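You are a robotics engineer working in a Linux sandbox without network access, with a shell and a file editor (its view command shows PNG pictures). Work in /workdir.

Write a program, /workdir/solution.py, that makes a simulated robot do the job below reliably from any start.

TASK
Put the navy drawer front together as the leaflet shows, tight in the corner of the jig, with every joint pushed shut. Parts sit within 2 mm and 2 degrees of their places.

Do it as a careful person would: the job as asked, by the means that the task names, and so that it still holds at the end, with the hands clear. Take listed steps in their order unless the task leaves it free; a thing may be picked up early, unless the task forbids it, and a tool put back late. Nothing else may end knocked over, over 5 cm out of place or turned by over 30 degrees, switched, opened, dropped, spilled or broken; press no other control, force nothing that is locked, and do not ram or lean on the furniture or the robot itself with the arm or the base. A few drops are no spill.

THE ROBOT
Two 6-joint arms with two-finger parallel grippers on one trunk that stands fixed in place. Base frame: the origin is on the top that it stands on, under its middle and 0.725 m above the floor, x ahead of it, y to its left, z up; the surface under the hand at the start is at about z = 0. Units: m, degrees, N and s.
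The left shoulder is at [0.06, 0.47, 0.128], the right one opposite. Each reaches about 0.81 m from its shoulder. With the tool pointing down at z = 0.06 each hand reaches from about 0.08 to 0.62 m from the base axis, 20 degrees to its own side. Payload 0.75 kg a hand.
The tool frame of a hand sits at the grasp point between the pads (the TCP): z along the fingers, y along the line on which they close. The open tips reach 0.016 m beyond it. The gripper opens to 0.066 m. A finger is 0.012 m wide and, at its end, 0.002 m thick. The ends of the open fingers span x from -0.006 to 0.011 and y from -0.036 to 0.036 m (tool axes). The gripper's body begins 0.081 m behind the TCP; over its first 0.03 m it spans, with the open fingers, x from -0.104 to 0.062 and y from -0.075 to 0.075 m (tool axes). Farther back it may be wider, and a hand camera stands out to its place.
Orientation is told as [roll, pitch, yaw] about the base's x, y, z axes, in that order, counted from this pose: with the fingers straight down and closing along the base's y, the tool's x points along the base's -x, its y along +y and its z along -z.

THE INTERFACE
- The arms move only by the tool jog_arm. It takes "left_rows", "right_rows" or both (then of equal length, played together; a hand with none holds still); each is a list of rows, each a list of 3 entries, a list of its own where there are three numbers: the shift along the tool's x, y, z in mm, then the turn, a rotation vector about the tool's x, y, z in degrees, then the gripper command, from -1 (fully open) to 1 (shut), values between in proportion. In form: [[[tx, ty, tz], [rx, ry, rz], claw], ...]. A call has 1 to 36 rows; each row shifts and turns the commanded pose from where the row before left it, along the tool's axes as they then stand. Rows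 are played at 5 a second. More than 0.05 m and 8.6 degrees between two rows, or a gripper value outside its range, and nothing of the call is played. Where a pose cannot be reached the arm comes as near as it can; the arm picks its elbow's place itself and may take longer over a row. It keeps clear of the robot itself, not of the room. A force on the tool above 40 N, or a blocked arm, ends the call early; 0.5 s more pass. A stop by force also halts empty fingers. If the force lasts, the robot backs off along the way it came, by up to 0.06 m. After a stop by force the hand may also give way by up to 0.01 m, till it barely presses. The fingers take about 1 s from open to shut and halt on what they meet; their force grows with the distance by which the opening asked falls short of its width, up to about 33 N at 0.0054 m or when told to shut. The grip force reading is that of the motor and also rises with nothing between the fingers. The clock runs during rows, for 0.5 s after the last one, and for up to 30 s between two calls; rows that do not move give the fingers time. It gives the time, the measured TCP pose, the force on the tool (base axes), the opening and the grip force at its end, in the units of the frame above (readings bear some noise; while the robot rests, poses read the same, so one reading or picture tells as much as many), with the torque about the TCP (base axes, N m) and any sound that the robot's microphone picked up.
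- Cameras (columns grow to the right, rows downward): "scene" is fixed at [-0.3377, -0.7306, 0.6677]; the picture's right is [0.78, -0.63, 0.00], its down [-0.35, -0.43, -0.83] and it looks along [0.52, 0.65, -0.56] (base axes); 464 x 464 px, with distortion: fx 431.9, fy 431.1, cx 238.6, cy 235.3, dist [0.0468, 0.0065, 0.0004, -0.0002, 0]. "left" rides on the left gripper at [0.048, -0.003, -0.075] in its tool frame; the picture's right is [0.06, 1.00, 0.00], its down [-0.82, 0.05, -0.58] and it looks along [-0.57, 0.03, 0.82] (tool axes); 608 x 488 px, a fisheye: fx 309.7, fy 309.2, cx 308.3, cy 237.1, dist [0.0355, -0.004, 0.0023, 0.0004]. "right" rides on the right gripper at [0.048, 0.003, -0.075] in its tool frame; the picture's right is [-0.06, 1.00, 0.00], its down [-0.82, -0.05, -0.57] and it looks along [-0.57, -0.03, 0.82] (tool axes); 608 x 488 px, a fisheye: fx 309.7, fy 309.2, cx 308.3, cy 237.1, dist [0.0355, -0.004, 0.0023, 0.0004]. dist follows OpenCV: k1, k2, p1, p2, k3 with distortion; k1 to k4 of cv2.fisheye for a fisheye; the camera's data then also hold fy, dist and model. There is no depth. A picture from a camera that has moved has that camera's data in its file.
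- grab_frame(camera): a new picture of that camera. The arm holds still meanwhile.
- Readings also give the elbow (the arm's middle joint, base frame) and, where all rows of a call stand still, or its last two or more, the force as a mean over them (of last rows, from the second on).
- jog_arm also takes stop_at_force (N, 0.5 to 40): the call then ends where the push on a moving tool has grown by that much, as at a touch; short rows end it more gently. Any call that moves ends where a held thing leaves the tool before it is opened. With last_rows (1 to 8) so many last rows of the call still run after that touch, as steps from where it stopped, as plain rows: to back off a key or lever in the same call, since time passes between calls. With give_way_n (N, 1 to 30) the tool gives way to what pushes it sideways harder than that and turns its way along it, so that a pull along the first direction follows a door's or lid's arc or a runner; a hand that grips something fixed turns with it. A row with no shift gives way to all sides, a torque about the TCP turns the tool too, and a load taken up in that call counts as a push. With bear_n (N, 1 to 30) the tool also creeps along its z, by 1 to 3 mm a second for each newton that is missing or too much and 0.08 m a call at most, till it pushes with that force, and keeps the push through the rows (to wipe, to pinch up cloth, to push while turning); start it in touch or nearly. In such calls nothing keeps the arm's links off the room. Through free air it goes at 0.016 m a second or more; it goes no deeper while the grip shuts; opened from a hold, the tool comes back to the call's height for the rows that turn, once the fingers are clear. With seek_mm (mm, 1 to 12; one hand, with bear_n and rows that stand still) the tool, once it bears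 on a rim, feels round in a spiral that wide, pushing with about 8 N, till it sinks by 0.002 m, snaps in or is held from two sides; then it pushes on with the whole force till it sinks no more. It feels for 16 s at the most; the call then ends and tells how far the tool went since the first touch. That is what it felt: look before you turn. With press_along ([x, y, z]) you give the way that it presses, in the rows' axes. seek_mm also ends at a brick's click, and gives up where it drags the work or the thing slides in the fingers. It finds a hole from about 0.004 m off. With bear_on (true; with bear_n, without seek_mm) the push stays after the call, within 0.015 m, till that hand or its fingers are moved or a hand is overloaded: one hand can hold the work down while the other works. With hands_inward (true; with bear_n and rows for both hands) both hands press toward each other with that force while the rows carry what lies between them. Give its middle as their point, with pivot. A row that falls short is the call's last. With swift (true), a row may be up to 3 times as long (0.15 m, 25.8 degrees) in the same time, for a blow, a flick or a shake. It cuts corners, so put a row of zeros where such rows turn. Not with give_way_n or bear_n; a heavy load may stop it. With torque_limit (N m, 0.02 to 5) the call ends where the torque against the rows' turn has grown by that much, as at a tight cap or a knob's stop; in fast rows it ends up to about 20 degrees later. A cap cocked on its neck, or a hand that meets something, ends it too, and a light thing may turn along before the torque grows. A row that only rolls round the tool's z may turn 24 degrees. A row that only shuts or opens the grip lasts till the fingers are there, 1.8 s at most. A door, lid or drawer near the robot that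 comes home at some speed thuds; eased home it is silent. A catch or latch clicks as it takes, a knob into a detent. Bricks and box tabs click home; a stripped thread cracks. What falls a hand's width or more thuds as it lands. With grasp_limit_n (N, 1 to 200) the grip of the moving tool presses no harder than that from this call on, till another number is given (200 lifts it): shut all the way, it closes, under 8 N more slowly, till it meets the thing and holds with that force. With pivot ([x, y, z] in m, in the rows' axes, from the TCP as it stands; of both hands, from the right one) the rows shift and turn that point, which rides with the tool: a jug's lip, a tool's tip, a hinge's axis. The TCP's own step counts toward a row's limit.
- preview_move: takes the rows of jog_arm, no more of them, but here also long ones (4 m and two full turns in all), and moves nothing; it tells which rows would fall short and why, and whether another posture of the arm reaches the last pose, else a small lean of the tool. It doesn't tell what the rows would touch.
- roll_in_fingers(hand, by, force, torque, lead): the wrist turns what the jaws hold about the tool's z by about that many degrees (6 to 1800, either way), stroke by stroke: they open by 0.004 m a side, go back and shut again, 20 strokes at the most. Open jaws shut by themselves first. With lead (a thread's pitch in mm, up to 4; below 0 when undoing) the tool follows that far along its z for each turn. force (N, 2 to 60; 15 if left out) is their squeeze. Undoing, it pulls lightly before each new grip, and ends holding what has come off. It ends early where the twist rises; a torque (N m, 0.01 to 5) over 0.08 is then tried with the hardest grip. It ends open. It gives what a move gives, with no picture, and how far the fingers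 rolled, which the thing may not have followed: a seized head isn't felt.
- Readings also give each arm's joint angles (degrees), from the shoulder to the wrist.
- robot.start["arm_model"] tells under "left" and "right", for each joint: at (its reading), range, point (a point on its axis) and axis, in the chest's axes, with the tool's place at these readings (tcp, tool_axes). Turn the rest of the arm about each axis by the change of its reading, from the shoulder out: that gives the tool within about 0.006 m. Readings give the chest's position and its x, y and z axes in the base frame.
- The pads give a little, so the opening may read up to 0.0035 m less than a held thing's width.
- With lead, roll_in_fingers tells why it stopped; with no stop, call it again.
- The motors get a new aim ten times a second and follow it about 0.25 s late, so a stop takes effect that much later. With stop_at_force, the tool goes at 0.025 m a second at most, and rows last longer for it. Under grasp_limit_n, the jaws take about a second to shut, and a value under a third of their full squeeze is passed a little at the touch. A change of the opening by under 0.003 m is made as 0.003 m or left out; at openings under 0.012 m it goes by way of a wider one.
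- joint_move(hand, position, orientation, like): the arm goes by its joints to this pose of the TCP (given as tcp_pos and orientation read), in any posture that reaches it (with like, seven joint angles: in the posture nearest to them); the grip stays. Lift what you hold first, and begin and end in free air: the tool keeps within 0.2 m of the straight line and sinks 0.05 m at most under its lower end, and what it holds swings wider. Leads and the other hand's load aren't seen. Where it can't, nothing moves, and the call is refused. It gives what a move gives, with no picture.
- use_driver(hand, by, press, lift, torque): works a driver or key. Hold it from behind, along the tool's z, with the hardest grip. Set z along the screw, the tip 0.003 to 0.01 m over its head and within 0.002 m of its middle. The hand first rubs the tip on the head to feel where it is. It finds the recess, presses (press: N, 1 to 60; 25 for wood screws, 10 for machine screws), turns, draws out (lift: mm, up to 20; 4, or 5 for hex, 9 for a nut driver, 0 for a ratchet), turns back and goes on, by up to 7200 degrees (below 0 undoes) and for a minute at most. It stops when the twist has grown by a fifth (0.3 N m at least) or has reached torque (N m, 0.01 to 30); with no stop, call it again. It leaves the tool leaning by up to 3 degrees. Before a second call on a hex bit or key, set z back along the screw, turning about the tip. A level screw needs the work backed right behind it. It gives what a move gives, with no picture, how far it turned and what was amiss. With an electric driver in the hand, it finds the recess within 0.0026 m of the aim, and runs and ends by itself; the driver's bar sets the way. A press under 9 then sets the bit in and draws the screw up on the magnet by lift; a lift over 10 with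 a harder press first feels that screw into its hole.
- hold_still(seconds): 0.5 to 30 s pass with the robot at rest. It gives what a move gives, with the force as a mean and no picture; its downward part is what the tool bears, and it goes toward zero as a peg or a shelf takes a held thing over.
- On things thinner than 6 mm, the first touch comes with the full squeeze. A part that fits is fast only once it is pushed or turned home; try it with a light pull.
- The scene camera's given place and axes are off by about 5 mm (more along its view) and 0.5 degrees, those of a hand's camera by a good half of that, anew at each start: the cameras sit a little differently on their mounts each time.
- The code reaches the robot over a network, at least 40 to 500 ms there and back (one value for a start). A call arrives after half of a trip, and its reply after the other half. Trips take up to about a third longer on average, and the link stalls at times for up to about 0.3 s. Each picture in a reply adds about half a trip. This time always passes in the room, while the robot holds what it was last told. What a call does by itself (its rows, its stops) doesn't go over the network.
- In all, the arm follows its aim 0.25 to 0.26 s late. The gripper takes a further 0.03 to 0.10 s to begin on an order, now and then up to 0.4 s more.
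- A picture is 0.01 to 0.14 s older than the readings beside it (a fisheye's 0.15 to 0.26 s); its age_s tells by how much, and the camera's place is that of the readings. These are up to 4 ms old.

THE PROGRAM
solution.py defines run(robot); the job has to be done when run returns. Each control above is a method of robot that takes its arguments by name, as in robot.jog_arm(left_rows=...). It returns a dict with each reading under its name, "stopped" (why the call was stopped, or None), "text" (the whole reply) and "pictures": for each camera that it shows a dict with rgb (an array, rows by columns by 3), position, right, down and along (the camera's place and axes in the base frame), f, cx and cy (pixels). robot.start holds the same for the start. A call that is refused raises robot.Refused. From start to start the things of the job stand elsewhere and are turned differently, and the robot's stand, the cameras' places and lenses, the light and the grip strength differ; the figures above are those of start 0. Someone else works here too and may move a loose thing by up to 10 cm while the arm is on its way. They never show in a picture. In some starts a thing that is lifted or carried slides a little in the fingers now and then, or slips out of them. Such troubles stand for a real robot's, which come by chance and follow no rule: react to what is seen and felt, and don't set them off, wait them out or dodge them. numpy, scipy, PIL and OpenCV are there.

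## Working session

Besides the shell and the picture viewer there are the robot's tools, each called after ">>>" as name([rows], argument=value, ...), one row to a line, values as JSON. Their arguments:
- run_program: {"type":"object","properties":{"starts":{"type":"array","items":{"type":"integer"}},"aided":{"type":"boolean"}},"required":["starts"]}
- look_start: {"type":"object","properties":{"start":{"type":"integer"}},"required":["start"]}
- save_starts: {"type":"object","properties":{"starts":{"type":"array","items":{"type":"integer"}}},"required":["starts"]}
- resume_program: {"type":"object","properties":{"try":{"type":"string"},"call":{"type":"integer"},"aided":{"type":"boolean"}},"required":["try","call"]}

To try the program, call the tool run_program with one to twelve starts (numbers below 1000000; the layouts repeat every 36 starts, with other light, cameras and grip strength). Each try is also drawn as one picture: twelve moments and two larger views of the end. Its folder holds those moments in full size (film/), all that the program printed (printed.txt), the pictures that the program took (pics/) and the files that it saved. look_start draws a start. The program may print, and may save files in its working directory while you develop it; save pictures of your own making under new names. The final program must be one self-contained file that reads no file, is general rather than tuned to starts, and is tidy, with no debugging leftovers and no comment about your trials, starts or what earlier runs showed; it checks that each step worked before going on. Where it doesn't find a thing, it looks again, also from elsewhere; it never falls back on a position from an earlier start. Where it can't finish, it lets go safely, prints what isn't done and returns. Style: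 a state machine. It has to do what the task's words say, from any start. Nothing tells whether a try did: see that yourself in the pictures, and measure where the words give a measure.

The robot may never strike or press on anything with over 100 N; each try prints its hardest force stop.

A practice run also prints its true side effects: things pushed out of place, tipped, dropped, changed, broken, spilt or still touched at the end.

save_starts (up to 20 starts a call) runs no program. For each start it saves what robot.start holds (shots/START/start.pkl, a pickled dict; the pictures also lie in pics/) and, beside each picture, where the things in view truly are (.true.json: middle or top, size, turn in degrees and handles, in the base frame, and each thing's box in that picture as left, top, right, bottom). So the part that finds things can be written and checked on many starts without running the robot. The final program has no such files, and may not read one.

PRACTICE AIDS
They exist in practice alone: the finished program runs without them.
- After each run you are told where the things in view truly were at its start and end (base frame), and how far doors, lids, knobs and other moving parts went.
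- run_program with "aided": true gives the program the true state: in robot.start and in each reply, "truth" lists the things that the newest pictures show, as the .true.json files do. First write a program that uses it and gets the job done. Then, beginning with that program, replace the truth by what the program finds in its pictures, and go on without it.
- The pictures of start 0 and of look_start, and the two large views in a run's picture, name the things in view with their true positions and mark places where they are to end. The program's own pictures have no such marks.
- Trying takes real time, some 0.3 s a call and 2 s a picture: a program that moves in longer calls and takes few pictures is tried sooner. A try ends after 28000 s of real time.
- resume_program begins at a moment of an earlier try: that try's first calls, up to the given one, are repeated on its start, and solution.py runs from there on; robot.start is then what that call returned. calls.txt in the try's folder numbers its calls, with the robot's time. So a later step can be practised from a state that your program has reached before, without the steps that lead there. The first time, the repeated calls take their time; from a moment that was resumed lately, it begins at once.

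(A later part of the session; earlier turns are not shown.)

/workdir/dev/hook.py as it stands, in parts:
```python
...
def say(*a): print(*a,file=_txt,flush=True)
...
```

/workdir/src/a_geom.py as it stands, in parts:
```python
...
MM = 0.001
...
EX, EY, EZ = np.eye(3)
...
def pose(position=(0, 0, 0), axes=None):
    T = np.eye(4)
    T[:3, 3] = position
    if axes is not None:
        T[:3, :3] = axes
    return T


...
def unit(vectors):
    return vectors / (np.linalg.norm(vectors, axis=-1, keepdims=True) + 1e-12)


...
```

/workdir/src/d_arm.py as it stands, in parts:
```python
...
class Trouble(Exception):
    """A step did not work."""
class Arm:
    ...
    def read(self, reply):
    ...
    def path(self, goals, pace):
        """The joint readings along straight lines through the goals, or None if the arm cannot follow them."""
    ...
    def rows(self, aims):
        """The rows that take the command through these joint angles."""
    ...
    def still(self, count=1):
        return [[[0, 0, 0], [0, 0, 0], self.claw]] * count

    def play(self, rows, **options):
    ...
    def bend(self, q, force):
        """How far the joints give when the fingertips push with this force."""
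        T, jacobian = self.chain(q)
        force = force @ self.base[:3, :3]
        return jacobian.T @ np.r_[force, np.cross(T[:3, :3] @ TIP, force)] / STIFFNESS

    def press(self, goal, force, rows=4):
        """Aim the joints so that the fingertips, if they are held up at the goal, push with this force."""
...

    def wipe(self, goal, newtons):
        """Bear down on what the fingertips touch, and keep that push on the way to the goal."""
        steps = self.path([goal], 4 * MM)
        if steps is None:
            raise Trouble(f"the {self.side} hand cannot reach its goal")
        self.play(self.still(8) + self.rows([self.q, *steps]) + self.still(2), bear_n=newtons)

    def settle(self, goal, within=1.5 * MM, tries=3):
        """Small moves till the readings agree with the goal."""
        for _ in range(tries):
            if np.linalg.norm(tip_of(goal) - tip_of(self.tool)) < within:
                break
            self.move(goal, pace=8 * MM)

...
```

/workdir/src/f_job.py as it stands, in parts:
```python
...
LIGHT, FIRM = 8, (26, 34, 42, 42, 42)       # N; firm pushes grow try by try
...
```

```bash
cd /workdir && sed -n 380,730p src/f_job.py
```

```text
            return self.choose
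        arm, spot = self.lookouts.pop(0)
        if self.strain(arm, self.side_pose(arm, *spot)) < np.inf:
            self.use(arm)
            arm.gap = FULL_OPENING
            self.travel(arm, self.side_pose(arm, *spot))
            self.scan()
        return self.search

    def choose(self):
        """Pick a part for the next place, a hand and a way. A part off the bench goes first, then those on the left.

        One that no hand can bring there in one go is first put somewhere handier; one that is hard to grip is dragged."""
        say([(p.shape.name,fp(inverse(self.room.base)@p.T)) for p in self.loose])  # dev
        self.hints, options = [], []
        for part in [part for part in self.loose if part.shape is self.place.shape]:
            if part.groove_known and self.place.awaits(part):
                self.loose.remove(part)
                return self.enter(part)
            favour = 30 * (part.T[2, 3] > 3 * MM) + 3 * (part.T[1, 3] > 0) + part.groove_known
            for arm in self.arms:
                ways = [(self.best_hold(arm, part)[0], self.grasp if part.groove_known else self.inspect),
                        (self.best_hold(arm, part, False)[0] + RELAY_COST, self.relay)]
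                if part.T[2, 2] > 0.999:
                    ways.append((self.easiest(arm, self.touches(part))[0] + DRAG_COST - 3 * len(self.misgrips), self.drag))
                options += [(cost - favour, part, arm, state) for cost, state in ways]
        say('options',*[f'{c:.1f}{a.side[0]}-{s.__name__}' for c,_,a,s in options if c<np.inf])  # dev
        cost, part, arm, state = min(options, key=lambda option: option[0], default=(np.inf, None, None, None))
        if cost == np.inf:
            self.loose = [other for other in self.loose if other.shape is not self.place.shape]
            raise Trouble(f"no {self.place.shape.name} was found within reach")
        self.use(arm)
        self.part, self.direct = part, True
        return state

    def inspect(self):
        """Look at the part from the side to learn where its groove is; if that does not show, put it somewhere handier."""
        arm, part, evidence, seen = self.arm, self.part, 0, []
        arm.gap = FULL_OPENING
        options = []
        for side, slant in ((side, slant) for side in (1, -1) for slant in (0, 25, -25)):
            foot = lengthwise(part, side * part.shape.width / 2, 3 * MM)[0]
            for lean, back, height, cost in SIDE_VIEWS:
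                T = part.T @ flat_pose(0, 0, 0, slant * DEG) @ tool_pose((0, side * back, height), -side * np.pi / 2, lean * DEG)
                hidden = blocked((T @ arm.mount)[:3, 3], foot, self.around(part)).mean()
                options.append((cost + abs(slant) / 20 + 8 * hidden, T, side))
        while abs(evidence) < 0.018:
            _, goal = self.easiest(arm, [(cost + 3 * seen.count(side), T) for cost, T, side in options])
            if goal is None or len(seen) == 3:
                return self.relay
            self.travel(arm, goal)
            view = self.look(part)
            if part.support < 0.4:
                raise Trouble("the part is not where it was")
            side, bands = banding(view, part, self.around(part))
            say('bands',side,bands,part.found)  # dev
            seen.append(side)
            evidence += side * (bands - 0.028) if part.found and not np.isnan(bands) else 0
        if evidence < 0:
            part.T = part.T @ HALF_TURN
        part.groove_known = True
        return self.choose

    def drag(self):
        """Draw the part into the open, with the fingertips on its face."""
        arm, part = self.arm, self.part
        start = self.easiest(arm, self.touches(part))[1]
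        arm.gap = FULL_OPENING
        self.travel(arm, raised(start, 0.05))
        self.track()
        self.loose.remove(part)
        now, best = min(self.elbow_room(part, part.T), 10 * MM), (np.inf, None)
        for way in (0.06 * towards(angle) for angle in np.arange(12) * np.pi / 6):
            moved = Body(part.shape, pose(way) @ part.T)
            if all(self.elbow_room(part, pose(share * way) @ part.T) > now - 1 * MM for share in (0.2, 0.6, 1)):
                cost = self.strain(arm, pose(way / 2) @ start, pose(way) @ start) - 50 * min(self.elbow_room(part, moved.T), 0.04)
                best = min(best, (cost + self.best_hold(arm, moved, False)[0], way), key=lambda option: option[0])
        if best[1] is None:
            self.misgrips = []
            raise Trouble("there is no room to drag the part")
        start = self.easiest(arm, self.touches(part))[1]
        say('drag',best,ft(start))  # dev
        arm.move(raised(start, 10 * MM), pace=10 * MM)
        arm.settle(raised(start, 10 * MM))
        arm.move(start, pace=4 * MM, touch=True)
        say(' on',(tip_of(arm.tool)-tip_of(start))/MM,arm.force)  # dev
        arm.wipe(pose(best[1]) @ arm.tool, 8)
        say(' wiped',(tip_of(arm.tool)-tip_of(start))/MM,arm.force)  # dev
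        arm.move(raised(arm.tool, 0.05), pace=10 * MM)
        self.look_afresh(pose(best[1]) @ part.T)
        self.part, self.misgrips = None, []
        return self.search

    def relay(self):
        self.direct = False
        return self.grasp

    def grasp(self):
        arm, part = self.arm, self.part
        cost, hold, landing = self.best_hold(arm, part, self.direct)
        if cost == np.inf:
            raise Trouble("the part is out of reach")
        say('hold',self.direct,round(cost,1),ft(hold),np.arcsin(hold[0,2])/DEG)  # dev
        arm.gap = FULL_OPENING
        self.travel(arm, part.T @ raised(hold, 0.07))
        self.track()
        arm.gap = gap_for(part)
        arm.move(part.T @ raised(hold, 0.04), pace=12 * MM)
        self.track()
        for _ in range(5):
            arm.move(part.T @ raised(hold, part.shape.height + 4 * MM), pace=8 * MM)
            self.track()
            miss = apply(inverse(part.T), tip_of(arm.tool)) - tip_of(hold)
            say('hover',miss/MM)  # dev
            if abs(miss[1]) < (arm.opening - part.shape.width) / 2 - 2.2 * MM:
                break
        self.misgrips.append(part.T @ hold)
        for _ in range(3):
            arm.move(part.T @ hold, pace=6 * MM, touch=True)
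            self.track()
            miss = apply(inverse(part.T), tip_of(arm.tool)) - tip_of(hold)
            say('down',miss/MM,arm.force)  # dev
            if miss[2] < 2.5 * MM:
                break
        if miss[2] > 4 * MM:
            raise Trouble("the fingers did not get down beside the part")
        arm.grip(0)
        self.held, self.landing, self.setbacks = inverse(pose(miss * (1, 0, 1)) @ hold), landing if self.direct else None, 0
        self.loose.remove(part)
        say('grip',arm.opening*1000,self.robot.last[arm.side+'_finger_force'],arm.force)  # dev
        self.feel_load()
        self.misgrips = []
        return self.carry

    def holding(self):
        return self.held is not None and abs(self.arm.opening - self.part.shape.width + 1 * MM) < 4 * MM

    def feel_load(self):
        if not self.holding():
            raise Trouble("the part is not in the fingers")

    def watch_load(self):
        """Measure how the part lies in the fingers."""
        arm, part = self.arm, self.part
        self.feel_load()
        part.T, part.sigma = arm.tool @ self.held, np.r_[np.array([8, 1, 3]) * MM, np.array([1, 5, 1]) * DEG]
        view = self.look(part)
        if not part.found:
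            self.refind(view, part, HELD_STRAYS)
        say('load',part.found,round(part.support,2),fmt(offset(inverse(part.T)@self.arm.tool@self.held,np.eye(4))),self.arm.opening*1000)  # dev
        if part.found:
            self.held = inverse(arm.tool) @ part.T

    def carry(self):
        """Bring the held part over its landing; if that is out of reach or not ready, over a handy spot."""
        arm = self.arm
        arm.move(raised(arm.tool, max(10 * MM, TRAVEL_HEIGHT - tip_of(arm.tool)[2])), pace=10 * MM)
        self.watch_load()
        if self.landing is None or self.access(arm, self.landing @ inverse(self.held)) == np.inf:
            self.landing, self.direct = self.handy_spot(), False
        self.travel(arm, raised(self.landing @ inverse(self.held), 0.038))
        self.watch_load()
        if self.direct and len(self.built) == 1 and self.built[0].missed:
            self.landing = None
            self.look_afresh(self.built.pop().T)
            return self.carry
        return self.set_down

    def set_down(self):
        arm, part = self.arm, self.part
        for _ in range(4):
            arm.move(raised(self.landing @ inverse(self.held), 0.023), pace=8 * MM)
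            arm.settle(raised(self.landing @ inverse(self.held), 0.023), 2 * MM, 2)
            self.watch_load()
            miss = offset(part.T, raised(self.landing, 0.023))
            if np.abs(miss[:2]).max() < 2.5 * MM and np.abs(miss[3:]).max() < 2 * DEG:
                break
        for _ in range(3):
            arm.move(raised(self.landing @ inverse(self.held), -1.5 * MM), pace=6 * MM, touch=True)
            self.watch_load()
            say('landed',fmt(offset(part.T,self.landing)),arm.force)  # dev
            if part.T[2, 3] - self.landing[2, 3] < 3 * MM:
                break
        arm.grip(part.shape.width + 6 * MM)
        part.T, part.sigma = flat_pose(*part.T[:2, 3], self.landing[2, 3], yaw_of(part.T)), FLAT
        self.held = None
        arm.move(raised(arm.tool, 0.04), pace=8 * MM)
        self.part = None
        if self.direct:
            return self.enter(part)
        self.loose.append(part)
        return self.search

    def enter(self, part):
        """Count the part as built, though it has yet to be pushed home."""
        part.target, part.sigma = self.place.pose_for(part), None
        self.built.append(part)
        for each in self.built:
            each.pushes[:] = 0
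        part.measured[:] = False
        return self.check

    def exposed(self):
        """The built parts and axes that are open to a push, the newest part first; the rest lies behind these."""
        last = len(self.built) - 1
        pairs = [(last, 0), (last, 1)] + [(number, 1) for number in range(last - 1, 0, -1) if last < 4]
        return pairs + [(3, 0)] * (last == 4) + [(0, 0)] * (last > 0)

    def check(self):
        """Measure what is built, and pick the next push, if one is needed."""
        done = len(self.built) == len(self.places)
        for number, axis in self.exposed():
            part, place = self.built[number], self.places[number]
            newest, tries = part is self.built[-1], part.pushes[axis]
            for turn in np.array([0, 2, 1]) * np.pi / 4:
                if (newest or done) and not part.measured[axis]:
                    self.survey(part, turn)
            if newest and not part.measured[axis]:
                self.part = self.built.pop()
                raise Trouble(f"the {place.name} is not where it was put")
            if done and not part.measured[axis]:
                raise Trouble(f"the {place.name} cannot be made out")
            if part.measured[axis] and shortfall(part, axis).max() > (SHUT if tries < 2 else ALLOWED):
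                if tries == len(FIRM):
                    return self.give_up
                spread = np.ptp([shortfall(each, axis).max() for each in self.built if each.measured[axis]])
                firm = spread > SHUT and (axis in place.joins or not newest or tries > 0) or tries > 1
                self.order = number, axis, FIRM[tries] if firm else LIGHT
                return self.push
        return self.finish if done else self.search

    def push(self):
        """Push a part with the fingertips toward the far fence (axis 0) or the left one (axis 1)."""
        number, axis, force = self.order
        part, way, across = self.built[number], np.eye(3)[axis], np.eye(3)[1 - axis]
        part.pushes[axis] += 1
        low, high = extent(part)
        ends, side = shortfall(part, axis), (high - low)[1 - axis]
        gap = 14 * MM if part.shape is RAIL and axis == 1 else min(side - 26 * MM, FULL_OPENING)
        point = (low + high) / 2
        point[axis], point[2] = low[axis] - 13 * MM, (DIM["board"] + 3.5) * MM
        if part.shape is RAIL and axis == 1:
            point -= part.T[:3, 1] * DIM["tongue"] * MM / 2
        elif side > 0.1 and abs(ends[1] - ends[0]) > SHUT and ends.max() < 9 * MM:
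            point += across * np.sign(ends[1] - ends[0]) * (side - gap - 30 * MM) / 2
        poses = [(abs(lean + 10) / 10, tip_pose(point, axis * np.pi / 2, lean * DEG)) for lean in (-10, -18, 0, 8)]
        start = self.take_turn(lambda arm: [(cost + force * abs(np.cross(point - apply(arm.frame, arm.points[0]), way)[2]), T)
                                            for cost, T in poses], 0.7)
        if start is None:
            raise Trouble("neither hand can push there")
        arm = self.arm
        say('shove',arm.side,'part',number,'axis',axis,'force',force,ft(start),'to go',ends/MM)  # dev
        arm.gap = FULL_OPENING
        self.travel(arm, raised(start, 0.05))
        self.look()
        self.report()  # dev
        for each in self.built:
            each.measured[:] = False
        arm.gap = gap
        arm.move(raised(start, 0.021), pace=8 * MM)
        arm.settle(raised(start, 0.021), 2 * MM)
        arm.move(start, pace=6 * MM)
        arm.settle(start, 2 * MM, 1)
        say(' before',(tip_of(arm.tool)-tip_of(start))/MM,arm.force)  # dev
        home = 7 * MM + ends.mean()

        def gone():
            return (tip_of(arm.tool) - tip_of(start)) @ way
        slant = way - 0.12 * EZ + 0.12 * across * (shortfall(part, 1 - axis).mean() < 3 * MM)
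        try:
            arm.move(pose(way * (home + 1 * MM)) @ start, pace=4 * MM, touch=True)
            say(' slid',(tip_of(arm.tool)-tip_of(start)-way*home)/MM,arm.force)  # dev
            for newtons in np.linspace(LIGHT, force, round((force - LIGHT) / 6) + 1):
                arm.press(pose(way * gone()) @ start, newtons * slant)
                say(' press',round(newtons),(tip_of(arm.tool)-tip_of(start)-way*home)/MM,offset(arm.tool,start)[3:]/DEG,arm.force)  # dev
        except Trouble:
            pass
        part.T = pose(way * np.clip(gone() - 7 * MM, 0, max(0, ends.mean()))) @ part.T
        arm.press(arm.tool, 0 * way)
        say(' eased',(tip_of(arm.tool)-tip_of(start)-way*home)/MM,arm.force)  # dev
        arm.move(pose(-7 * MM * way + 2 * MM * EZ) @ arm.tool, pace=4 * MM)
        say(' back',(tip_of(arm.tool)-tip_of(start)-way*home)/MM,arm.force)  # dev
        arm.move(raised(arm.tool, 0.035), pace=12 * MM)
        return self.check

    def look_afresh(self, *hints):
        self.hints, self.visited = list(hints), []
        self.lookouts = [(arm, spot) for spot in LOOKOUTS for arm in self.arms]

    def let_go(self):
        arm = self.arm
        self.part = self.held = None
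        arm.grip(min(FULL_OPENING, max(arm.gap, arm.opening + 6 * MM)))
        arm.move(raised(arm.tool, max(0, TRAVEL_HEIGHT - tip_of(arm.tool)[2])), pace=10 * MM)

    def recover(self):
        """Go on with a part that is still held; else let go, rise, and look afresh."""
        arm, part = self.arm, self.part
        if self.held is not None:
            arm.grip(0)
            if self.holding():
                self.setbacks += 1
                self.landing = self.landing if self.setbacks < 2 else None
                return self.carry
        if part is None:
            self.look_afresh()
        else:
            self.loose = [other for other in self.loose if other is not part]
            self.look_afresh(part.T if self.held is None else arm.tool @ self.held)
        self.let_go()
        if self.room is None:
            return self.calibrate
        return self.search if part is not None or not self.built else self.check

    def finish(self):
        self.park(self.arm)
        print("The drawer front is together in the corner of the jig.")

    def give_up(self):
        """Put down what is held, clear the hands away and tell what is left."""
        left = [f"the {place.name} is not pushed home" for place, part in zip(self.places, self.built)
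                if max(shortfall(part, axis).max() for axis in (0, 1)) > ALLOWED]
        left += [f"the {place.name} is not in the jig" for place in self.places[len(self.built):]]
        print("Not done:", "; ".join(left) or "the last check of the joints")
        with suppress(Trouble):
            if self.holding():
                self.landing = None
                self.carry()
                self.set_down()
        with suppress(Trouble):
            if self.holding():
                self.arm.move(raised(self.arm.tool, -(self.arm.tool @ self.held)[2, 3]), pace=6 * MM, touch=True)
        with suppress(Trouble):
            self.let_go()
            self.park(self.arm)


def run(robot):
    job = Job(robot)
    state = job.calibrate
    for _ in range(MOST_STATES):
        say('==',CALL[0],state.__name__)  # dev
        try:
            state = state()
        except Trouble as trouble:
            say('TROUBLE',CALL[0],trouble)  # dev
            job.troubles += 1
            state = job.recover if job.troubles < MOST_TROUBLES else job.give_up
        if state is None:
            return
    job.give_up()
```

```bash
cd /workdir && cat dev/hook.py; cat dev/sh.py; sed -n 1,200p runs/017_start130/log.txt | cut -c1-220 | tail -n +60 | head -90
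```

```text
import pickle as _pk, traceback as _tb
LOG=[];_txt=open('log.txt','w')
np.set_printoptions(precision=1,suppress=True,linewidth=250)
def say(*a): print(*a,file=_txt,flush=True)
def fmt(v): return np.r_[v[:3]/MM,v[3:]/DEG]
def fp(T): return np.r_[T[:3,3]/MM,yaw_of(T)/DEG]
def ft(T): return np.r_[T[:3,3]/MM,heading_of(T)/DEG]
CALL=[0]
class Spy:
    def __init__(s,r): s.r=r;s.start=r.start;s.Refused=r.Refused;s.truth=r.start.get('truth')
    def jog_arm(s,**k):
        CALL[0]+=1;d=s.last=s.r.jog_arm(**k)
        if d['stopped']: say('  STOP',CALL[0],d['stopped'])
        extra=[l for l in d['text'].splitlines() if not l.startswith(('t:','left_','right_','chest','left joints','right joints','stops so far','stopped in'))]
        if extra: say('  TEXT',CALL[0],extra)
        return d
    def grab_frame(s,**k):
        CALL[0]+=1;d=s.r.grab_frame(**k);s.truth=d.get('truth');return d
    def __getattr__(s,n): return getattr(s.r,n)
_view=Arm.view
def view(self,picture):
    v=_view(self,picture)
    v.log=dict(call=CALL[0],side=self.side,picture={k:x for k,x in picture.items() if k!='rgb'},jpg=cv2.imencode('.png',np.asarray(picture['rgb']))[1],mount=self.mount,opening=self.opening,expected=v.T,doubt=v.doubt,q=self.q,frame=self.frame,truth=self.robot.truth,fits=[])
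    LOG.append(v.log);return v
Arm.view=view
_fit=fit
def fit(view,bodies,*a,**k):
    b0=[b.T for b in bodies];T0=view.T
    r=_fit(view,bodies,*a,**k)
    if hasattr(view,'log'): view.log['fits'].append(dict(T0=T0,T=view.T,spread=view.spread,bodies=[(b.shape.name,t,b.T,b.sigma,b.rows.astype(np.float32),b.support) for b,t in zip(bodies,b0)]))
    return r
_run=run
def run(robot):
    try: _run(Spy(robot))
    except Exception: say(_tb.format_exc());print(_tb.format_exc()[-600:])
    _pk.dump((LOG,{k:v for k,v in robot.start.items() if k!='pictures'}),open('log.pkl','wb'))
exec(open('dev/vis.py').read())
SHP={x.name:x for x in(STILE,RAIL,PANEL,JIG)}
LOG,st=load(sys.argv[1]);ims=[]
for c in sys.argv[2:]:
    c=int(c)
    l=[l for l in LOG if l['call']>=abs(c)][0];v=remake(l);B=[]
    if l['fits'] and c>0:
        f=l['fits'][0];v.T=f['T']
        for nm,t0,T,sg,rows,sup in f['bodies']:
            b=Body(SHP[nm],T);b.rows=rows.astype(float);B.append(b)
    ims.append(overlay(v,B,text=str(l['call']),mask=False))
mont(ims,min(3,len(ims)),'v/a.png',0.85 if len(ims)>2 else 1.25)
== 89 inspect
bands -1.0 0.38628703 True
== 91 choose
[('rail', array([195.8, 303.9,  -0. , -10.9])), ('rail', array([ 265.9, -320.4,    0. ,    0.8])), ('stile', array([ 283.9, -514.1,   -0. ,   17.4])), ('panel', array([ 298.6, -394.9,   -0. ,    1. ]))]
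options -1.9l-grasp 4.0l-relay 6.0l-drag 0.0r-inspect 8.0r-relay 10.0r-drag
== 91 grasp
hold True 2.1 [ -0.5   0.   23.  180. ] -10.0
hover [-0.4  0.5 23.6]
down [-2.6  0.9 -0.7] [0.6 1.2 1.1]
grip 48.4 27.1 [ 3.2 -0.4  6.7]
== 100 carry
load True 0.93 [ 0.7  0.1  0.  -0.1  0.5  0.2] 48.4
load True 1.0 [ 0.5 -0.1  5.3  0.1 -0.3 -0.1] 48.2
== 104 set_down
load True 1.0 [-1.7  0.  -0.4 -0.3 -0.2 -0.1] 48.2
load True 1.0 [ 1.9 -0.1  0.3 -0.2  0.3  0.1] 48.2
load True 0.99 [-1.8  0.  -0.4 -0.1  0.4 -0.1] 48.2
landed [ 3.3  0.2  1.4  0.1 -0.4  0.2] [ 2.3 -7.3  3.4]
== 116 check
  119 l jig 1 0.99 | 1 1.00 [-0.5 -0.1 -0.1] | 1 1.00 [-10.3 -16.1   0.1]
   measured [array([1, 1]), array([1, 1])]
== 119 push
shove right part 1 axis 0 force 8 [ -72.  -166.2   35.1   -0. ] to go [10.1 10.5]
  122 r jig 1 0.98 | 1 0.96 [-0.5 -0.1 -0.1] | 1 0.81 [-10.3 -16.1   0.1]
  STOP 126 stopped in row 3 (right hand): the force on the tool passed its limit at 46 N (the readings are from after the stop); the commanded pose is now the measured one
TROUBLE 126 stopped in row 3 (right hand): the force on the tool passed its limit at 46 N (the readings are from after the stop); the commanded pose is now the measured one
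== 126 recover
== 128 check
refind rail False [0. 0. 0. 0. 0. 0.]
  130 r jig 1 0.79 | 1 1.00 [-0.6 -1.2 -0. ] | 0 0.00 [-10.3 -16.1   0.1]
   measured [array([1, 0]), array([0, 0])]
refind rail False [0. 0. 0. 0. 0. 0.]
  132 r jig 1 0.89 | 1 1.00 [-0.2  0.4  0.1] | 0 0.00 [-10.3 -16.1   0.1]
   measured [array([1, 1]), array([0, 0])]
refind rail False [0. 0. 0. 0. 0. 0.]
  134 r jig 1 0.95 | 1 1.00 [-0.1 -0.  -0. ] | 0 0.00 [-10.3 -16.1   0.1]
   measured [array([1, 1]), array([0, 0])]
TROUBLE 134 the far rail is not where it was put
== 134 recover
== 136 search
hint [319.  -73.6   0.   90. ]
== 138 search
== 138 choose
[('rail', array([ 265.7, -322. ,    0. ,   -0.7])), ('rail', array([ 289.8, -151. ,   11.6,   90. ])), ('panel', array([ 298.3, -397.1,   -0. ,    0.8])), ('stile', array([ 283.9, -514.1,   -0. ,   17.4]))]
options 0.0r-inspect 8.0r-relay 10.0r-drag -26.6l-inspect -18.2l-relay -30.0r-inspect -22.0r-relay -20.0r-drag
== 138 inspect
bands 1.0 0.40422237 True
== 140 choose
[('rail', array([ 265.7, -322. ,    0. ,   -0.7])), ('rail', array([ 290.6, -150.2,   11.6,   90. ])), ('panel', array([ 298.3, -397.1,   -0. ,    0.8])), ('stile', array([ 283.9, -514.1,   -0. ,   17.4]))]
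options 0.0r-inspect 8.0r-relay 10.0r-drag -27.6l-grasp -19.2l-relay -31.0r-grasp -23.0r-relay -21.0r-drag
== 140 grasp
hold True 0.0 [ 3.7  0.  21.8 -0. ] 0.0
hover [-0.6  1.  22.2]
down [ 0.4 -1.5 -0.3] [0.3 0.7 2.2]
grip 48.4 27.1 [0.8 1.5 5. ]
== 149 carry
  STOP 150 stopped in row 5 (right hand): the held thing left the tool; the commanded pose is now the measured one
TROUBLE 150 stopped in row 5 (right hand): the held thing left the tool; the commanded pose is now the measured one
== 150 recover
== 153 search
hint [ 292.6 -151.9    0.    90.5]
== 155 search
== 155 choose
[('rail', array([ 292. , -149.5,   11.6,   90.2])), ('rail', array([ 265.7, -322. ,    0. ,   -0.7])), ('panel', array([ 298.3, -397.1,   -0. ,    0.8])), ('stile', array([ 283.9, -514.1,   -0. ,   17.4]))]
options -26.6l-inspect -18.3l-relay -30.0r-inspect -22.0r-relay -20.0r-drag 0.0r-inspect 8.0r-relay 10.0r-drag
== 155 inspect
bands 1.0 0.39376298 True
== 157 choose
[('rail', array([ 292.7, -149.8,   11.6,   90.2])), ('rail', array([ 265.7, -322. ,    0. ,   -0.7])), ('panel', array([ 298.3, -397.1,   -0. ,    0.8])), ('stile', array([ 283.9, -514.1,   -0. ,   17.4]))]
options -27.6l-grasp -19.2l-relay -31.0r-grasp -23.0r-relay -21.0r-drag 0.0r-inspect 8.0r-relay 10.0r-drag
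== 157 grasp
hold True 0.0 [ 3.7  0.  21.8 -0. ] 0.0
hover [-0.9 -1.1 22.9]
down [-1.6  0.6  0.7] [1.  0.8 2.8]
grip 48.4 27.7 [ 0.6 -0.9  4.3]
== 166 carry
refind rail True [-0.3  1.4  0.3 -0.2 -0.2  0.6]
load True 0.86 [-0.7  0.1 -0.8  0.  -0.1 -0.6] 48.4
load True 1.0 [-0.6 -0.   0.   0.   0.1 -0. ] 48.4
== 170 set_down
load True 1.0 [ 0.6 -0.  -0.2 -0.3  0.1  0. ] 48.4
load True 0.97 [-0.2  0.  -0.4 -0.2 -0.1  0. ] 48.4
landed [ 1.4  1.8  1.1  0.   0.3 -0. ] [1.6 1.7 7.9]
== 177 check
  179 r jig 1 0.96 | 1 0.97 [-0.5  0.3 -0.1] | 1 1.00 [-12.4 -14.2   0.1]
   measured [array([1, 1]), array([1, 1])]
== 179 push
shove right part 1 axis 0 force 8 [ -74.1 -164.3   35.1   -0. ] to go [12.2 12.5]
  181 r jig 1 0.99 | 1 1.00 [-0.5 -0.  -0.1] | 1 1.00 [-12.4 -14.2   0.1]
 before [ 0.2 -0.1  1.5] [0.8 2.2 1.8]
```

```bash
cd /workdir && ls runs/017_start130 | head -20; sed -n 118,130p runs/017_start130/calls.txt | cut -c1-400; python3 dev/sh.py 017_start130 119 122 130 2>&1 | tail -3; cat runs/017_start130/printed.txt | tail -20 | cut -c1-400
```

```text
calls.txt
film
film.png
log.pkl
log.txt
pics
printed.txt
solution.py
118 224.5 s jog_arm
119 224.6 s grab_frame
120 229.2 s jog_arm
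121 233.1 s jog_arm
122 233.2 s grab_frame
123 235.2 s jog_arm
124 236.2 s jog_arm
125 237.8 s jog_arm
126 239.1 s jog_arm
127 240.9 s jog_arm
128 242.2 s jog_arm
129 247.0 s jog_arm
130 247.1 s grab_frame
           ~~~~^^^^^^^^^^^^^
  File "<string>", line 31, in load
FileNotFoundError: [Errno 2] No such file or directory: '017_start130/log.pkl'
The drawer front is together in the corner of the jig.
```

```bash
cd /workdir && python3 dev/sh.py runs/017_start130 119 122 130 2>&1 | tail -3; ls runs/017_start130/film
```

```text
00_0s.png
01_25s.png
02_62s.png
03_92s.png
04_124s.png
05_162s.png
06_220s.png
07_276s.png
08_345s.png
09_433s.png
10_564s.png
11_692s.png
```

View /workdir/v/a.png

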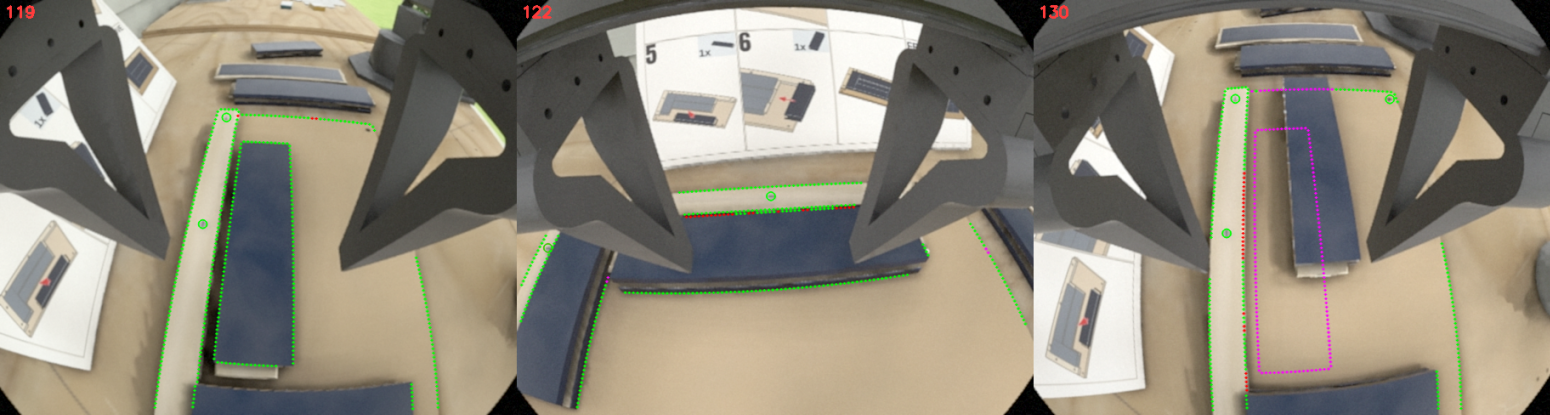

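```bash
cd /workdir && grep -n -B6 -A6 "STOP" runs/017_start125/log.txt | cut -c1-260 | head -120; grep -n -A4 "^drag" runs/01[67]_*/log.txt | cut -c1-200
```

```text
264-[('stile', array([ 218.5, -469. ,    0. ,   85.9]))]
265-options 8.6r-inspect 20.5r-relay 7.2r-drag
266-== 302 drag
267-via [array([-205.4, -638.5,  205.4,   84.6]), array([-200.5, -622.9,  139.2,   -4.9]), array([-196.6, -610.8,   87.7,   -4.9])]
268-drag (np.float64(-2.0), array([0.1, 0. , 0. ])) [-197.8 -610.    37.7   -4.8]
269- on [ 0.4 -0.  -0.3] [1.4 1.7 2.2]
270:  STOP 307 stopped in row 11 (right hand): the force on the tool passed its limit at 46 N (the readings are from after the stop); the commanded pose is now the measured one
271-TROUBLE 307 stopped in row 11 (right hand): the force on the tool passed its limit at 46 N (the readings are from after the stop); the commanded pose is now the measured one
272-== 307 recover
273-== 309 search
274-hint [ 217.3 -468.2    0.    86. ]
275-== 311 search
276-== 311 choose
277-[('stile', array([ 218.9, -468.5,    0. ,   85.8]))]
278-options 8.4r-inspect 20.2r-relay 7.2r-drag
279-== 311 drag
280-drag (np.float64(-2.0), array([0.1, 0. , 0. ])) [-196.  -610.2   37.7   -4.9]
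281- on [-0.1 -1.1 -0.3] [ 0.3 -0.2  2. ]
282:  STOP 318 stopped in row 11 (right hand): the force on the tool passed its limit at 46 N (the readings are from after the stop); the commanded pose is now the measured one
283-TROUBLE 318 stopped in row 11 (right hand): the force on the tool passed its limit at 46 N (the readings are from after the stop); the commanded pose is now the measured one
284-== 318 recover
285-== 320 search
286-hint [ 219.1 -468.3    0.    85.9]
287-== 322 search
288-== 322 choose
289-[('stile', array([ 220.9, -468.6,    0. ,   85.8]))]
290-options 7.9r-inspect 19.3r-relay 7.1r-drag
291-== 322 drag
292-drag (np.float64(-2.0), array([0.1, 0. , 0. ])) [-194.5 -609.9   37.7   -4.9]
293- on [-0.2 -0.3  0.5] [0.9 1.1 2.9]
294:  STOP 327 stopped in row 11 (right hand): the force on the tool passed its limit at 47 N (the readings are from after the stop); the commanded pose is now the measured one
295-TROUBLE 327 stopped in row 11 (right hand): the force on the tool passed its limit at 47 N (the readings are from after the stop); the commanded pose is now the measured one
296-== 327 recover
297-== 329 search
298-hint [ 220.6 -468.     0.    86. ]
299-== 331 search
300-== 331 choose
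--
318-== 342 grasp
319-hold True 0.0 [ 3.7  0.  21.8 -0. ] 0.0
320-hover [ 0.1 -0.8 23.4]
321-down [ 1.   0.4 -0.5] [ 1.1 -0.6  2.1]
322-grip 48.300000000000004 33.5 [ 1.3 -2.1  9.2]
323-== 352 carry
324:  STOP 353 stopped in row 6 (right hand): the held thing left the tool; the commanded pose is now the measured one
325-TROUBLE 353 stopped in row 6 (right hand): the held thing left the tool; the commanded pose is now the measured one
326-== 353 recover
327-== 356 search
328-hint [ 271.9 -465.3    0.  -101.6]
329-== 358 search
330-== 358 choose
runs/016_start17/log.txt:339:drag (np.float64(-2.0), array([0.1, 0. , 0. ])) [-198.  -610.5   37.7   -4.8]
runs/016_start17/log.txt-340- on [-0.1  0.4 -0.8] [1.4 0.8 2. ]
runs/016_start17/log.txt-341- wiped [52.3  0.5 -2.6] [-10.    1.   13.6]
runs/016_start17/log.txt-342-== 368 search
runs/016_start17/log.txt-343-hint [ 280.  -467.3    0.    86.2]
--
runs/017_start125/log.txt:268:drag (np.float64(-2.0), array([0.1, 0. , 0. ])) [-197.8 -610.    37.7   -4.8]
runs/017_start125/log.txt-269- on [ 0.4 -0.  -0.3] [1.4 1.7 2.2]
runs/017_start125/log.txt-270-  STOP 307 stopped in row 11 (right hand): the force on the tool passed its limit at 46 N (the readings are from after the stop); the commanded pose is now the measured o
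runs/017_start125/log.txt-271-TROUBLE 307 stopped in row 11 (right hand): the force on the tool passed its limit at 46 N (the readings are from after the stop); the commanded pose is now the measured 
runs/017_start125/log.txt-272-== 307 recover
--
runs/017_start125/log.txt:280:drag (np.float64(-2.0), array([0.1, 0. , 0. ])) [-196.  -610.2   37.7   -4.9]
runs/017_start125/log.txt-281- on [-0.1 -1.1 -0.3] [ 0.3 -0.2  2. ]
runs/017_start125/log.txt-282-  STOP 318 stopped in row 11 (right hand): the force on the tool passed its limit at 46 N (the readings are from after the stop); the commanded pose is now the measured o
runs/017_start125/log.txt-283-TROUBLE 318 stopped in row 11 (right hand): the force on the tool passed its limit at 46 N (the readings are from after the stop); the commanded pose is now the measured 
runs/017_start125/log.txt-284-== 318 recover
--
runs/017_start125/log.txt:292:drag (np.float64(-2.0), array([0.1, 0. , 0. ])) [-194.5 -609.9   37.7   -4.9]
runs/017_start125/log.txt-293- on [-0.2 -0.3  0.5] [0.9 1.1 2.9]
runs/017_start125/log.txt-294-  STOP 327 stopped in row 11 (right hand): the force on the tool passed its limit at 47 N (the readings are from after the stop); the commanded pose is now the measured o
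runs/017_start125/log.txt-295-TROUBLE 327 stopped in row 11 (right hand): the force on the tool passed its limit at 47 N (the readings are from after the stop); the commanded pose is now the measured 
runs/017_start125/log.txt-296-== 327 recover
--
runs/017_start125/log.txt:304:drag (np.float64(-2.0), array([0.1, 0. , 0. ])) [-192.7 -610.    37.7   -4.9]
runs/017_start125/log.txt-305- on [-1.9 -0.8 -1.9] [ 0.2 -1.   5.6]
runs/017_start125/log.txt-306- wiped [51.   0.1 -2.1] [-9.3 -0.7 11.1]
runs/017_start125/log.txt-307-== 338 search
runs/017_start125/log.txt-308-hint [ 282.4 -467.2    0.    86. ]
```

```bash
cd /workdir && cp -r src src_bak17 && python3 - <<'E'
p='src/d_arm.py';s=open(p).read()
a=s.index("    def wipe(");b=s.index("    def settle(")
s=s[:a]+'''    def wipe(self, goal, force):
        """Bear down on what the fingertips touch, go to the goal pushing with this force, and ease off."""
        steps = self.path([goal], 4 * MM)
        if steps is None:
            raise Trouble(f"the {self.side} hand cannot reach its goal")
        self.press(self.tool, force * EZ)
        say(' bears',self.force)  # dev
        trail = np.clip(steps[-1] - steps[0], -self.trail, self.trail)
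        aims = [self.q + self.lag] + [q + self.bend(q, force) + trail for q in steps]
        self.play(self.rows(aims) + self.still())
        self.lag = aims[-1] - self.q
        say(' wipes',self.force)  # dev
        self.press(self.tool, 0 * force)

'''+s[b:]
open(p,'w').write(s)
p='src/f_job.py';s=open(p).read()
s=s.replace("arm.wipe(pose(best[1]) @ arm.tool, 8)","arm.wipe(pose(best[1]) @ arm.tool, LIGHT * (0.5 * unit(best[1]) - 1.25 * EZ))")
open(p,'w').write(s)
E
sed -n 1,91p src/a_geom.py; python3 dev/build.py dev/hook.py
```

```text
"""Puts the drawer front together in the corner of the jig, as a state machine led by the hand cameras."""
from contextlib import suppress

import cv2
import numpy as np
from scipy.optimize import linprog
from scipy.spatial.transform import Rotation

MM = 0.001
DEG = np.pi / 180
EX, EY, EZ = np.eye(3)
TOOL_DOWN = np.diag([-1.0, 1.0, -1.0])


# ---------------------------------------------------------------- poses

def rot(vector):
    return cv2.Rodrigues(np.asarray(vector, float))[0]


def rotvec(matrix):
    return Rotation.from_matrix(matrix).as_rotvec()


def frame_of(columns):
    """The true rotation nearest to three rounded axes."""
    return Rotation.from_matrix(np.array(columns, float).T).as_matrix()


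def pose(position=(0, 0, 0), axes=None):
    T = np.eye(4)
    T[:3, 3] = position
    if axes is not None:
        T[:3, :3] = axes
    return T


def flat_pose(x, y, z, yaw):
    return pose((x, y, z), rot(yaw * EZ))


def tool_pose(position, heading, lean=0.0):
    """A hand whose camera faces `heading`; a positive lean turns the camera downward."""
    return pose(position, rot(heading * EZ) @ rot(lean * EY) @ TOOL_DOWN)


def inverse(T):
    return pose(-T[:3, :3].T @ T[:3, 3], T[:3, :3].T)


def apply(T, points):
    return np.asarray(points, float) @ T[:3, :3].T + T[:3, 3]


def nudged(T, step):
    """T shifted by step[:3] and turned about its own origin by step[3:], in base axes."""
    return pose(T[:3, 3] + step[:3], rot(step[3:]) @ T[:3, :3])


def offset(T, reference):
    """The step that takes `reference` to T."""
    return np.r_[T[:3, 3] - reference[:3, 3], rotvec(T[:3, :3] @ reference[:3, :3].T)]


def yaw_of(T):
    return np.arctan2(T[1, 0], T[0, 0])


def heading_of(tool):
    return np.arctan2(-tool[0, 1], tool[1, 1])


def wrap(angle):
    return (angle + np.pi) % (2 * np.pi) - np.pi


def towards(angle):
    return np.array([np.cos(angle), np.sin(angle), 0.0])


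def unit(vectors):
    return vectors / (np.linalg.norm(vectors, axis=-1, keepdims=True) + 1e-12)


def apart(a, b):
    return np.linalg.norm((a - b)[:2, 3])


def box_distance(points, low, high):
    beyond = np.maximum(low - points, points - high)
    return np.linalg.norm(np.maximum(beyond, 0), axis=1) + np.minimum(beyond.max(1), 0)
1733 lines
```

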